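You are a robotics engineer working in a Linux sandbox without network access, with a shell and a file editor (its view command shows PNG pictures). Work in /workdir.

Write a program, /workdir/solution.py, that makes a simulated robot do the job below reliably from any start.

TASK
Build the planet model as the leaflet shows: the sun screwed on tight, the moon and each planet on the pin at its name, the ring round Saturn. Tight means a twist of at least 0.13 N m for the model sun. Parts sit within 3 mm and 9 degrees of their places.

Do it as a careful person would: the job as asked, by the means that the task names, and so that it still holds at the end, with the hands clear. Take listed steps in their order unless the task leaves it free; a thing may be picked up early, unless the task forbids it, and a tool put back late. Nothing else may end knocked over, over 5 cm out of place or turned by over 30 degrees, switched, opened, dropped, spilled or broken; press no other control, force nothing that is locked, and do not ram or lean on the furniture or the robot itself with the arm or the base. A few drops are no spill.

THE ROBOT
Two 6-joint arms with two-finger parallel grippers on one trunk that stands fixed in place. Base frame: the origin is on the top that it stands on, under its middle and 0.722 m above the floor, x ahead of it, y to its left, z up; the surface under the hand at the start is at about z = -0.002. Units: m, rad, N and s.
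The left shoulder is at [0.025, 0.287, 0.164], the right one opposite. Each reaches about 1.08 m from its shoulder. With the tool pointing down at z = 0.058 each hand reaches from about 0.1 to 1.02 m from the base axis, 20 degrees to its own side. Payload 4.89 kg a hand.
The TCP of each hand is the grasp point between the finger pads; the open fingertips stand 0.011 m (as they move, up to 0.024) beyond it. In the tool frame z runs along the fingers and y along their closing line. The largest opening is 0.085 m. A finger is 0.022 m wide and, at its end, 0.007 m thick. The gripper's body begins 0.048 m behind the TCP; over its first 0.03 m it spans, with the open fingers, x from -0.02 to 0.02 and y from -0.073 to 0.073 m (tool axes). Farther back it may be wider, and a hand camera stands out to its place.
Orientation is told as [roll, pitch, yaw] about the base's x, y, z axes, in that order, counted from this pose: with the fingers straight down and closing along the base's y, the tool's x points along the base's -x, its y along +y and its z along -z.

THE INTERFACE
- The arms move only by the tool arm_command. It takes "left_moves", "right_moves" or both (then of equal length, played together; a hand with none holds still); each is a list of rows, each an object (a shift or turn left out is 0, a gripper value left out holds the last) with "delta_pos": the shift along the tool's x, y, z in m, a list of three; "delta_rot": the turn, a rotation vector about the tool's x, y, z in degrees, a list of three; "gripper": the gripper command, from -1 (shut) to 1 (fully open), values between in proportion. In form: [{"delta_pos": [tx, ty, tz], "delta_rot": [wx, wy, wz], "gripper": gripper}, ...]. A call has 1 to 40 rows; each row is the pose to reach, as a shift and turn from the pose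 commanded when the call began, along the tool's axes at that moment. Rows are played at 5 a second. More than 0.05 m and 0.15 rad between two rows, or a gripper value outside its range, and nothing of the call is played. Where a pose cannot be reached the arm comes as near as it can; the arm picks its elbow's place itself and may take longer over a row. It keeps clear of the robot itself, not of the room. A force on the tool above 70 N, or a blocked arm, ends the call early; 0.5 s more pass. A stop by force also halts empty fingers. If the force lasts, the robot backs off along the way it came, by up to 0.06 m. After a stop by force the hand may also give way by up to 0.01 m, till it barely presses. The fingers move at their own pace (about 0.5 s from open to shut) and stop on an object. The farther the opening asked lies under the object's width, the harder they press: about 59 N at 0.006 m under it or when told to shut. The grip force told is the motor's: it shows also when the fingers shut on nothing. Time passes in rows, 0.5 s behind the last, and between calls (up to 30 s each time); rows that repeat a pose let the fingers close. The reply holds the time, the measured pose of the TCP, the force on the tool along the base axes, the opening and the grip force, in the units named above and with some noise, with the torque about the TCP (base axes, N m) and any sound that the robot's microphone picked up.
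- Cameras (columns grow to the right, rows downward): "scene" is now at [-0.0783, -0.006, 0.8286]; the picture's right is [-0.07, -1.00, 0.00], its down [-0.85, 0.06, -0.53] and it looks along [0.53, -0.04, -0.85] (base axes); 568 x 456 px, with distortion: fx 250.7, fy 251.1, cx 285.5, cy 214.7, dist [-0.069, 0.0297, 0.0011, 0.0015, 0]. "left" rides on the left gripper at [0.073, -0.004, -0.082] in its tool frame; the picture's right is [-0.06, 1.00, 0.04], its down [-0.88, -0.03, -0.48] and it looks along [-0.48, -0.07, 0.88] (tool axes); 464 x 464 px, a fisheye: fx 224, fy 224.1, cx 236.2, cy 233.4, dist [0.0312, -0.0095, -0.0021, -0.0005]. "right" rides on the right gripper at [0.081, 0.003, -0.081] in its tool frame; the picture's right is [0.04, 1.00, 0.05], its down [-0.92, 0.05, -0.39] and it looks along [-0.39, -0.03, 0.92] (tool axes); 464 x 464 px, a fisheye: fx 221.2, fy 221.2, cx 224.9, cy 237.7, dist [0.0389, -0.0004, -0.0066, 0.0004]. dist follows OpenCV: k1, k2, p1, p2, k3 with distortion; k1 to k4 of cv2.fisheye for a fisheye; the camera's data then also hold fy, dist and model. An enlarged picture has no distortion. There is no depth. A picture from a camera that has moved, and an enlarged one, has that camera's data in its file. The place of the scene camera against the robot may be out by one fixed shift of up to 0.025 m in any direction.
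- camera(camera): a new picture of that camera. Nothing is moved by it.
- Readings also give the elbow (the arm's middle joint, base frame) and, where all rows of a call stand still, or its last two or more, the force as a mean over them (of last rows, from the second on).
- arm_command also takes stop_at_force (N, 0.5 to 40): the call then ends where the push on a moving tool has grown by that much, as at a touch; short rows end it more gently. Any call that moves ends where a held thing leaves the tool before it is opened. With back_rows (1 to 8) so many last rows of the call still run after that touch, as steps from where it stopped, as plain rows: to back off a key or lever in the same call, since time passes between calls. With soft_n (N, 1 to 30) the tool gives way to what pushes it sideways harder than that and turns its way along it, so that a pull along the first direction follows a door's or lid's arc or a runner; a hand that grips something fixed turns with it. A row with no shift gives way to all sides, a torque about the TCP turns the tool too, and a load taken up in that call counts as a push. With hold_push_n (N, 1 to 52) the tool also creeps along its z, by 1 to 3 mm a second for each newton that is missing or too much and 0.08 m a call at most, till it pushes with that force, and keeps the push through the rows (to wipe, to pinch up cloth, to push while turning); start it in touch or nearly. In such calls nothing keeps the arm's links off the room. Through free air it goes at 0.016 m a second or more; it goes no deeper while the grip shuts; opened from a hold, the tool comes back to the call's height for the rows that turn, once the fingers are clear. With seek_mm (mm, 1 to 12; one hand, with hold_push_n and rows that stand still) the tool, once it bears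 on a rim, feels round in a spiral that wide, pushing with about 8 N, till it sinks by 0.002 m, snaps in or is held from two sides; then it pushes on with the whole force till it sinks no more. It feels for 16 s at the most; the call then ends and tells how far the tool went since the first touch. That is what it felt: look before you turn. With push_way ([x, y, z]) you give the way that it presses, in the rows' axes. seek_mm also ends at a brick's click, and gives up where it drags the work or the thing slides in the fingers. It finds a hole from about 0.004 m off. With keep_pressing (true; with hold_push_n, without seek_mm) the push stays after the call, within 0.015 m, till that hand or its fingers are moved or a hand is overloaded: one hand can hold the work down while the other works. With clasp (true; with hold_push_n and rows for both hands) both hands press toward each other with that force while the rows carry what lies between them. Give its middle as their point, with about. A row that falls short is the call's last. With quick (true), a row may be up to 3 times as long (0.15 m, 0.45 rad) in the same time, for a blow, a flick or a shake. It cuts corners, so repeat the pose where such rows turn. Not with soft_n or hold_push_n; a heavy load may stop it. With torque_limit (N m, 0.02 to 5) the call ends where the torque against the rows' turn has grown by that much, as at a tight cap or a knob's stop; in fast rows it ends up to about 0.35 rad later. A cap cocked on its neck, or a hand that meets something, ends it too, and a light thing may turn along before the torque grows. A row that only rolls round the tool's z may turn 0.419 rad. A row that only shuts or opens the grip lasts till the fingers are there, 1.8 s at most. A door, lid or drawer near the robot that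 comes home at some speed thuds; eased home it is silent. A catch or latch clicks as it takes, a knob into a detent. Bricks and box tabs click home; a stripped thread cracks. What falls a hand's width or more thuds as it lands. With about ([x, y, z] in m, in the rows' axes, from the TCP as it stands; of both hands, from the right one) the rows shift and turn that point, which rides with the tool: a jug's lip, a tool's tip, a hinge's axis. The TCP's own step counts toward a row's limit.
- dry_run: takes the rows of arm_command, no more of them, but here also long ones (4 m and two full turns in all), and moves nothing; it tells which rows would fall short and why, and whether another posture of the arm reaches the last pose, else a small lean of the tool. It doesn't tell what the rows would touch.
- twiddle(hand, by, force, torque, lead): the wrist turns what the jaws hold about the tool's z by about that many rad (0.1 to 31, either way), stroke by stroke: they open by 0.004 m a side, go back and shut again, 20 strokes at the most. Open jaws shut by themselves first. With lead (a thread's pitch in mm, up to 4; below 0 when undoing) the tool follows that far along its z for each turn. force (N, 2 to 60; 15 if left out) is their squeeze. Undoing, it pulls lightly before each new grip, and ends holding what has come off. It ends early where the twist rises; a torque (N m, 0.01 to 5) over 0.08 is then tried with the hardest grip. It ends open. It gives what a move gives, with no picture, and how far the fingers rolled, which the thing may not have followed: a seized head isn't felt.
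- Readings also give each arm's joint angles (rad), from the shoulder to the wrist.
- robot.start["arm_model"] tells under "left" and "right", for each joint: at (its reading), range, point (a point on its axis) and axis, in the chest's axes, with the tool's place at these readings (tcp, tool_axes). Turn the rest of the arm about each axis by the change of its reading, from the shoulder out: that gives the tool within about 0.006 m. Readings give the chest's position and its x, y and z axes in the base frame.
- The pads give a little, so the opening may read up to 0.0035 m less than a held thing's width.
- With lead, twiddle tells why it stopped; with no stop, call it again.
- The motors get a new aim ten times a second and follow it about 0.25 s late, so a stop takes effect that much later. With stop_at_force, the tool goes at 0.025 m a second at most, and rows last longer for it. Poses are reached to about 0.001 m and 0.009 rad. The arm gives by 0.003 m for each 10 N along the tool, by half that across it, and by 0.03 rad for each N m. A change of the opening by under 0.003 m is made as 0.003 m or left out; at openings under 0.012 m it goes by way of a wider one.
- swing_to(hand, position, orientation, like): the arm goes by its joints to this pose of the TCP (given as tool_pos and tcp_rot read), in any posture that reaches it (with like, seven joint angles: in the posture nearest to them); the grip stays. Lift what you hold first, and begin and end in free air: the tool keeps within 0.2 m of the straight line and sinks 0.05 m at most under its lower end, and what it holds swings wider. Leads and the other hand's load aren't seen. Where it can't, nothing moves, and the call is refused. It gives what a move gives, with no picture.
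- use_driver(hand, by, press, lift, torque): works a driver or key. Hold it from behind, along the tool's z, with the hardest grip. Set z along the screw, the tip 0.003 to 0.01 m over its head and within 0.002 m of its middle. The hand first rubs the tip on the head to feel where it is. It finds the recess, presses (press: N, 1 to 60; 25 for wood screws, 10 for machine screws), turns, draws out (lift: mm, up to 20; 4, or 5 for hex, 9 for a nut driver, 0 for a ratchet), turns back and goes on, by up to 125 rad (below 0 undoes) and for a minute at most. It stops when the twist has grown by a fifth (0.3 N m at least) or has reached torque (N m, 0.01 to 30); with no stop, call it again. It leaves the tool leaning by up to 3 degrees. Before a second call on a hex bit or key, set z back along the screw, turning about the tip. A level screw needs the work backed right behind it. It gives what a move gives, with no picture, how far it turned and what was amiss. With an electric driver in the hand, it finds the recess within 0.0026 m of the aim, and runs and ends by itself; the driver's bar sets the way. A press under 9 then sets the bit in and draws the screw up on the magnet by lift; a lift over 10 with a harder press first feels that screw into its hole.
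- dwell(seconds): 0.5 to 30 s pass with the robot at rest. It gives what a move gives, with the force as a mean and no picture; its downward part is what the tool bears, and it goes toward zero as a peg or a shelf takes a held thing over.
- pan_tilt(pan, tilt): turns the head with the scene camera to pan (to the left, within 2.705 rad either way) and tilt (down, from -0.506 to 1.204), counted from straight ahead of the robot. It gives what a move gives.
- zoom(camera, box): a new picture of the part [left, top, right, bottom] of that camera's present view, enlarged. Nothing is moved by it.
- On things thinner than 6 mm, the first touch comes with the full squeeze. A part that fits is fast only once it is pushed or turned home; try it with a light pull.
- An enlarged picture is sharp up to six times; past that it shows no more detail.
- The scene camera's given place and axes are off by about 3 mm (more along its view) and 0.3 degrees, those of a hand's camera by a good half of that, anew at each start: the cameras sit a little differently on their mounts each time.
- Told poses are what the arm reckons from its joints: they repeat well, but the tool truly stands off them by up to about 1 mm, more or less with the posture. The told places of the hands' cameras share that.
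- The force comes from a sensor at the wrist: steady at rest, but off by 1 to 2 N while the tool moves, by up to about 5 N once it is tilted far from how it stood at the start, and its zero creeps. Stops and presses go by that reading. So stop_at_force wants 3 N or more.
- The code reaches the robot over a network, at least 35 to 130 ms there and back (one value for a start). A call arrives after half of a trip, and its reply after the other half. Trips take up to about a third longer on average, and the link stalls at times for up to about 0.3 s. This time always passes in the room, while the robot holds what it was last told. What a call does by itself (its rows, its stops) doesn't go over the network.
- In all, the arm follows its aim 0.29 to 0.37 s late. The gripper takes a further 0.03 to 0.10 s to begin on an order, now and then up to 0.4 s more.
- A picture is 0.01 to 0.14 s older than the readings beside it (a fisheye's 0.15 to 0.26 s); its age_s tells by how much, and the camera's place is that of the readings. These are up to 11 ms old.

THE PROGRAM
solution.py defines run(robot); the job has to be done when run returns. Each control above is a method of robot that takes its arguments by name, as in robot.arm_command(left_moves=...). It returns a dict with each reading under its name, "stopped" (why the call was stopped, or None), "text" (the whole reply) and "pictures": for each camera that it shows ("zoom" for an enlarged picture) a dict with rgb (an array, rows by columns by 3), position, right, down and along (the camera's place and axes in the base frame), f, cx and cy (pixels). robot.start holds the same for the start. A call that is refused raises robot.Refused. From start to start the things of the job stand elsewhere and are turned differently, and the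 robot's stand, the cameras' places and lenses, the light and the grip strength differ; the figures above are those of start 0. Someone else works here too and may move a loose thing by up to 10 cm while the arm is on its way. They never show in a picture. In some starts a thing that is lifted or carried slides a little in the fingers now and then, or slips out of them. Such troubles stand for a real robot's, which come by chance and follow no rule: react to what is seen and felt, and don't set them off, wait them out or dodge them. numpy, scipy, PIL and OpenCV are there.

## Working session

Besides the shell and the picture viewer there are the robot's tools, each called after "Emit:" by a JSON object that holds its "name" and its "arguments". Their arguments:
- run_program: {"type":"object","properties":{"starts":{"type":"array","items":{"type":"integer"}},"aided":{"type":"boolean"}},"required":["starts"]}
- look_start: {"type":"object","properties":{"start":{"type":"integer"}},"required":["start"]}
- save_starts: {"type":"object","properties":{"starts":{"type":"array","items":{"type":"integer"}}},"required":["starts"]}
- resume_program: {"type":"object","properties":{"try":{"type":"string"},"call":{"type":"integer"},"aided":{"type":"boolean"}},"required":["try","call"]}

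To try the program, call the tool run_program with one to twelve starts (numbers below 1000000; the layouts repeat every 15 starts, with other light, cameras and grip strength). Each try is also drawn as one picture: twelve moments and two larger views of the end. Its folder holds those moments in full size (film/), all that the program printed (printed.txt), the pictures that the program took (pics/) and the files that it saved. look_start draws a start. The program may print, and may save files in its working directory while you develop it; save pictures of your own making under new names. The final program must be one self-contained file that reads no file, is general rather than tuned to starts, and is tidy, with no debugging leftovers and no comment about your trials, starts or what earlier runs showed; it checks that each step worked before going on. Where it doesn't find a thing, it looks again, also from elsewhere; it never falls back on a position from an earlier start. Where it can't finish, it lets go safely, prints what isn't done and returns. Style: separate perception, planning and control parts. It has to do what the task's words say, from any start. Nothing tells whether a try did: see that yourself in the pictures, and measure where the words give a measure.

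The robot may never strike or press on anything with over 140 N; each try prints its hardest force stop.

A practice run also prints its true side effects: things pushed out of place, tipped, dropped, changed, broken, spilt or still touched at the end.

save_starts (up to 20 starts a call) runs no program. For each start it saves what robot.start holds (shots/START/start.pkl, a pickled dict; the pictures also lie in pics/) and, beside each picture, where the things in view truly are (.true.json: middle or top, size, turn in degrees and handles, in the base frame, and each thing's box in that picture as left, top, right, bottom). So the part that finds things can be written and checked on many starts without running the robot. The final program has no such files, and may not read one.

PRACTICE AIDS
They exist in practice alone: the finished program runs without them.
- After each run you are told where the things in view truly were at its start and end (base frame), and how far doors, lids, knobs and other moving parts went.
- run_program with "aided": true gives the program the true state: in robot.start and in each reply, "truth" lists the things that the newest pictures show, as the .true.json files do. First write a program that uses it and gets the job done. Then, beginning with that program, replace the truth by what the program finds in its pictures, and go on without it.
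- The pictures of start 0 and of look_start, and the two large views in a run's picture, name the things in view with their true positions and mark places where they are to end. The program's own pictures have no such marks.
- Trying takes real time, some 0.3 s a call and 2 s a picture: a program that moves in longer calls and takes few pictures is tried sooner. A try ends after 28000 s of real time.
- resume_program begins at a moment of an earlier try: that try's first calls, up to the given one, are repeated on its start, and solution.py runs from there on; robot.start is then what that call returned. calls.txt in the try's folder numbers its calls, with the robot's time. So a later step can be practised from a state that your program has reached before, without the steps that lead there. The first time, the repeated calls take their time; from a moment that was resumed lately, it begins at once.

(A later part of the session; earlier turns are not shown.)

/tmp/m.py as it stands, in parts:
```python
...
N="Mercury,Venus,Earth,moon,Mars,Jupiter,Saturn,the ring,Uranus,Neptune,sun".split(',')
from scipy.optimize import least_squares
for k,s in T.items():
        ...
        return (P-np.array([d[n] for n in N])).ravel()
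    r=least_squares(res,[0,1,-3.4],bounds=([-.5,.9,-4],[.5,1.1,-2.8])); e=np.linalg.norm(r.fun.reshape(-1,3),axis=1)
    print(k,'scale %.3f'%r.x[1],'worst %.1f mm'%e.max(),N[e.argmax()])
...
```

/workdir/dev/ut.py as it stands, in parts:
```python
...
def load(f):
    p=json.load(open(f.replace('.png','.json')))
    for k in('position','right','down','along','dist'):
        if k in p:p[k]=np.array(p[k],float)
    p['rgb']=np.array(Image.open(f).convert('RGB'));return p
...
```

View /tmp/ends062.png

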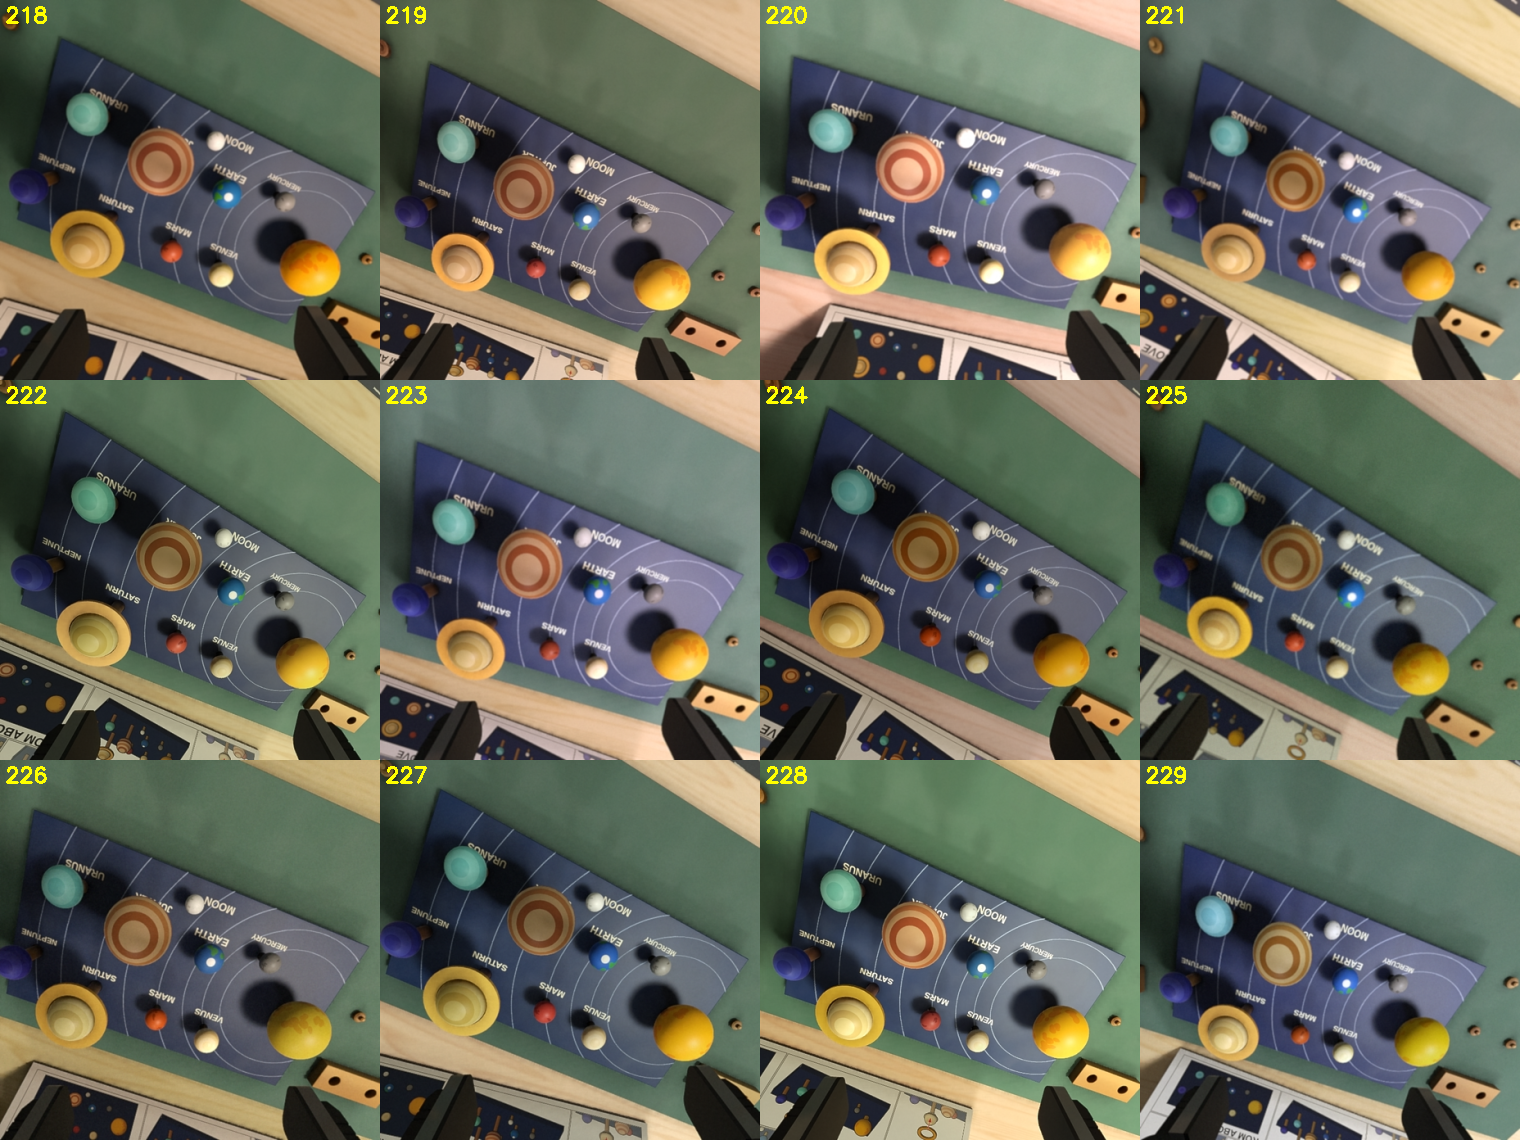

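```bash
cd /workdir && sed -e '/^ims=/,$d' -e 's/bounds=(\[-.5,.9,-4\],\[.5,1.1,-2.8\])/bounds=([-.5,.9,-8],[.5,1.1,2])/' -e "s/^    print(k.*/    print(k,'dz %.1f'%r.x[2],'worst %.1f'%e.max(),N[e.argmax()],'sun',r.fun[-3:].round(1)); R.append(r.fun.reshape(-1,3))/" -e 's/^from scipy/R=[]\nfrom scipy/' /tmp/m.py > /tmp/m2.py; echo "print(dict(zip(N,np.mean(R,0)[:,2].round(1).tolist())))" >> /tmp/m2.py; python3 /tmp/m2.py; python3 - <<'E'
import json,glob
seen=set()
for f in glob.glob('/workdir/shots/1006/pics/*.true.json'):
    d=json.load(open(f)); d=d if isinstance(d,list) else d.get('things',d)
    for t in d:
        if t['name'] in ('model sun','planet model base','green work board') and t['name'] not in seen:
            seen.add(t['name']); print({k:v for k,v in t.items() if k!='box'})
E
```

```text
218 dz -2.5 worst 1.3 sun sun [-0.8  0.5  0.8]
219 dz -2.6 worst 1.2 moon sun [-0.3  0.3  0.6]
220 dz -2.3 worst 1.3 Saturn sun [-0.6  0.1  0.2]
221 dz -2.1 worst 1.7 sun sun [-0.2  1.3  1.1]
222 dz -2.0 worst 1.2 Jupiter sun [-0.6 -0.1  0.4]
223 dz -2.5 worst 1.4 Mars sun [-0.4  0.8  0.5]
224 dz -3.0 worst 1.7 Mars sun [-0.6  1.4  0.4]
225 dz -2.2 worst 1.5 Mars sun [0.2 1.1 0.6]
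226 dz -2.4 worst 2.3 sun sun [-1.7  1.2  1.1]
227 dz -2.2 worst 1.9 sun sun [-1.2  1.1  0.8]
228 dz -2.3 worst 2.1 Earth sun [-0.9  1.1  0.9]
229 dz -2.8 worst 1.8 sun sun [-1.2  0.9  1.1]
{'Mercury': -0.1, 'Venus': -0.2, 'Earth': -0.1, 'moon': 0.1, 'Mars': -0.1, 'Jupiter': 0.3, 'Saturn': -0.0, 'the ring': -0.4, 'Uranus': -0.1, 'Neptune': -0.1, 'sun': 0.7}
{'name': 'model sun', 'centre': [0.661, -0.381, 0.024], 'size': [0.053, 0.053, 0.05], 'yaw': 56.0, 'tilt': 0, 'foot_top_z': [-0.001, 0.049]}
```

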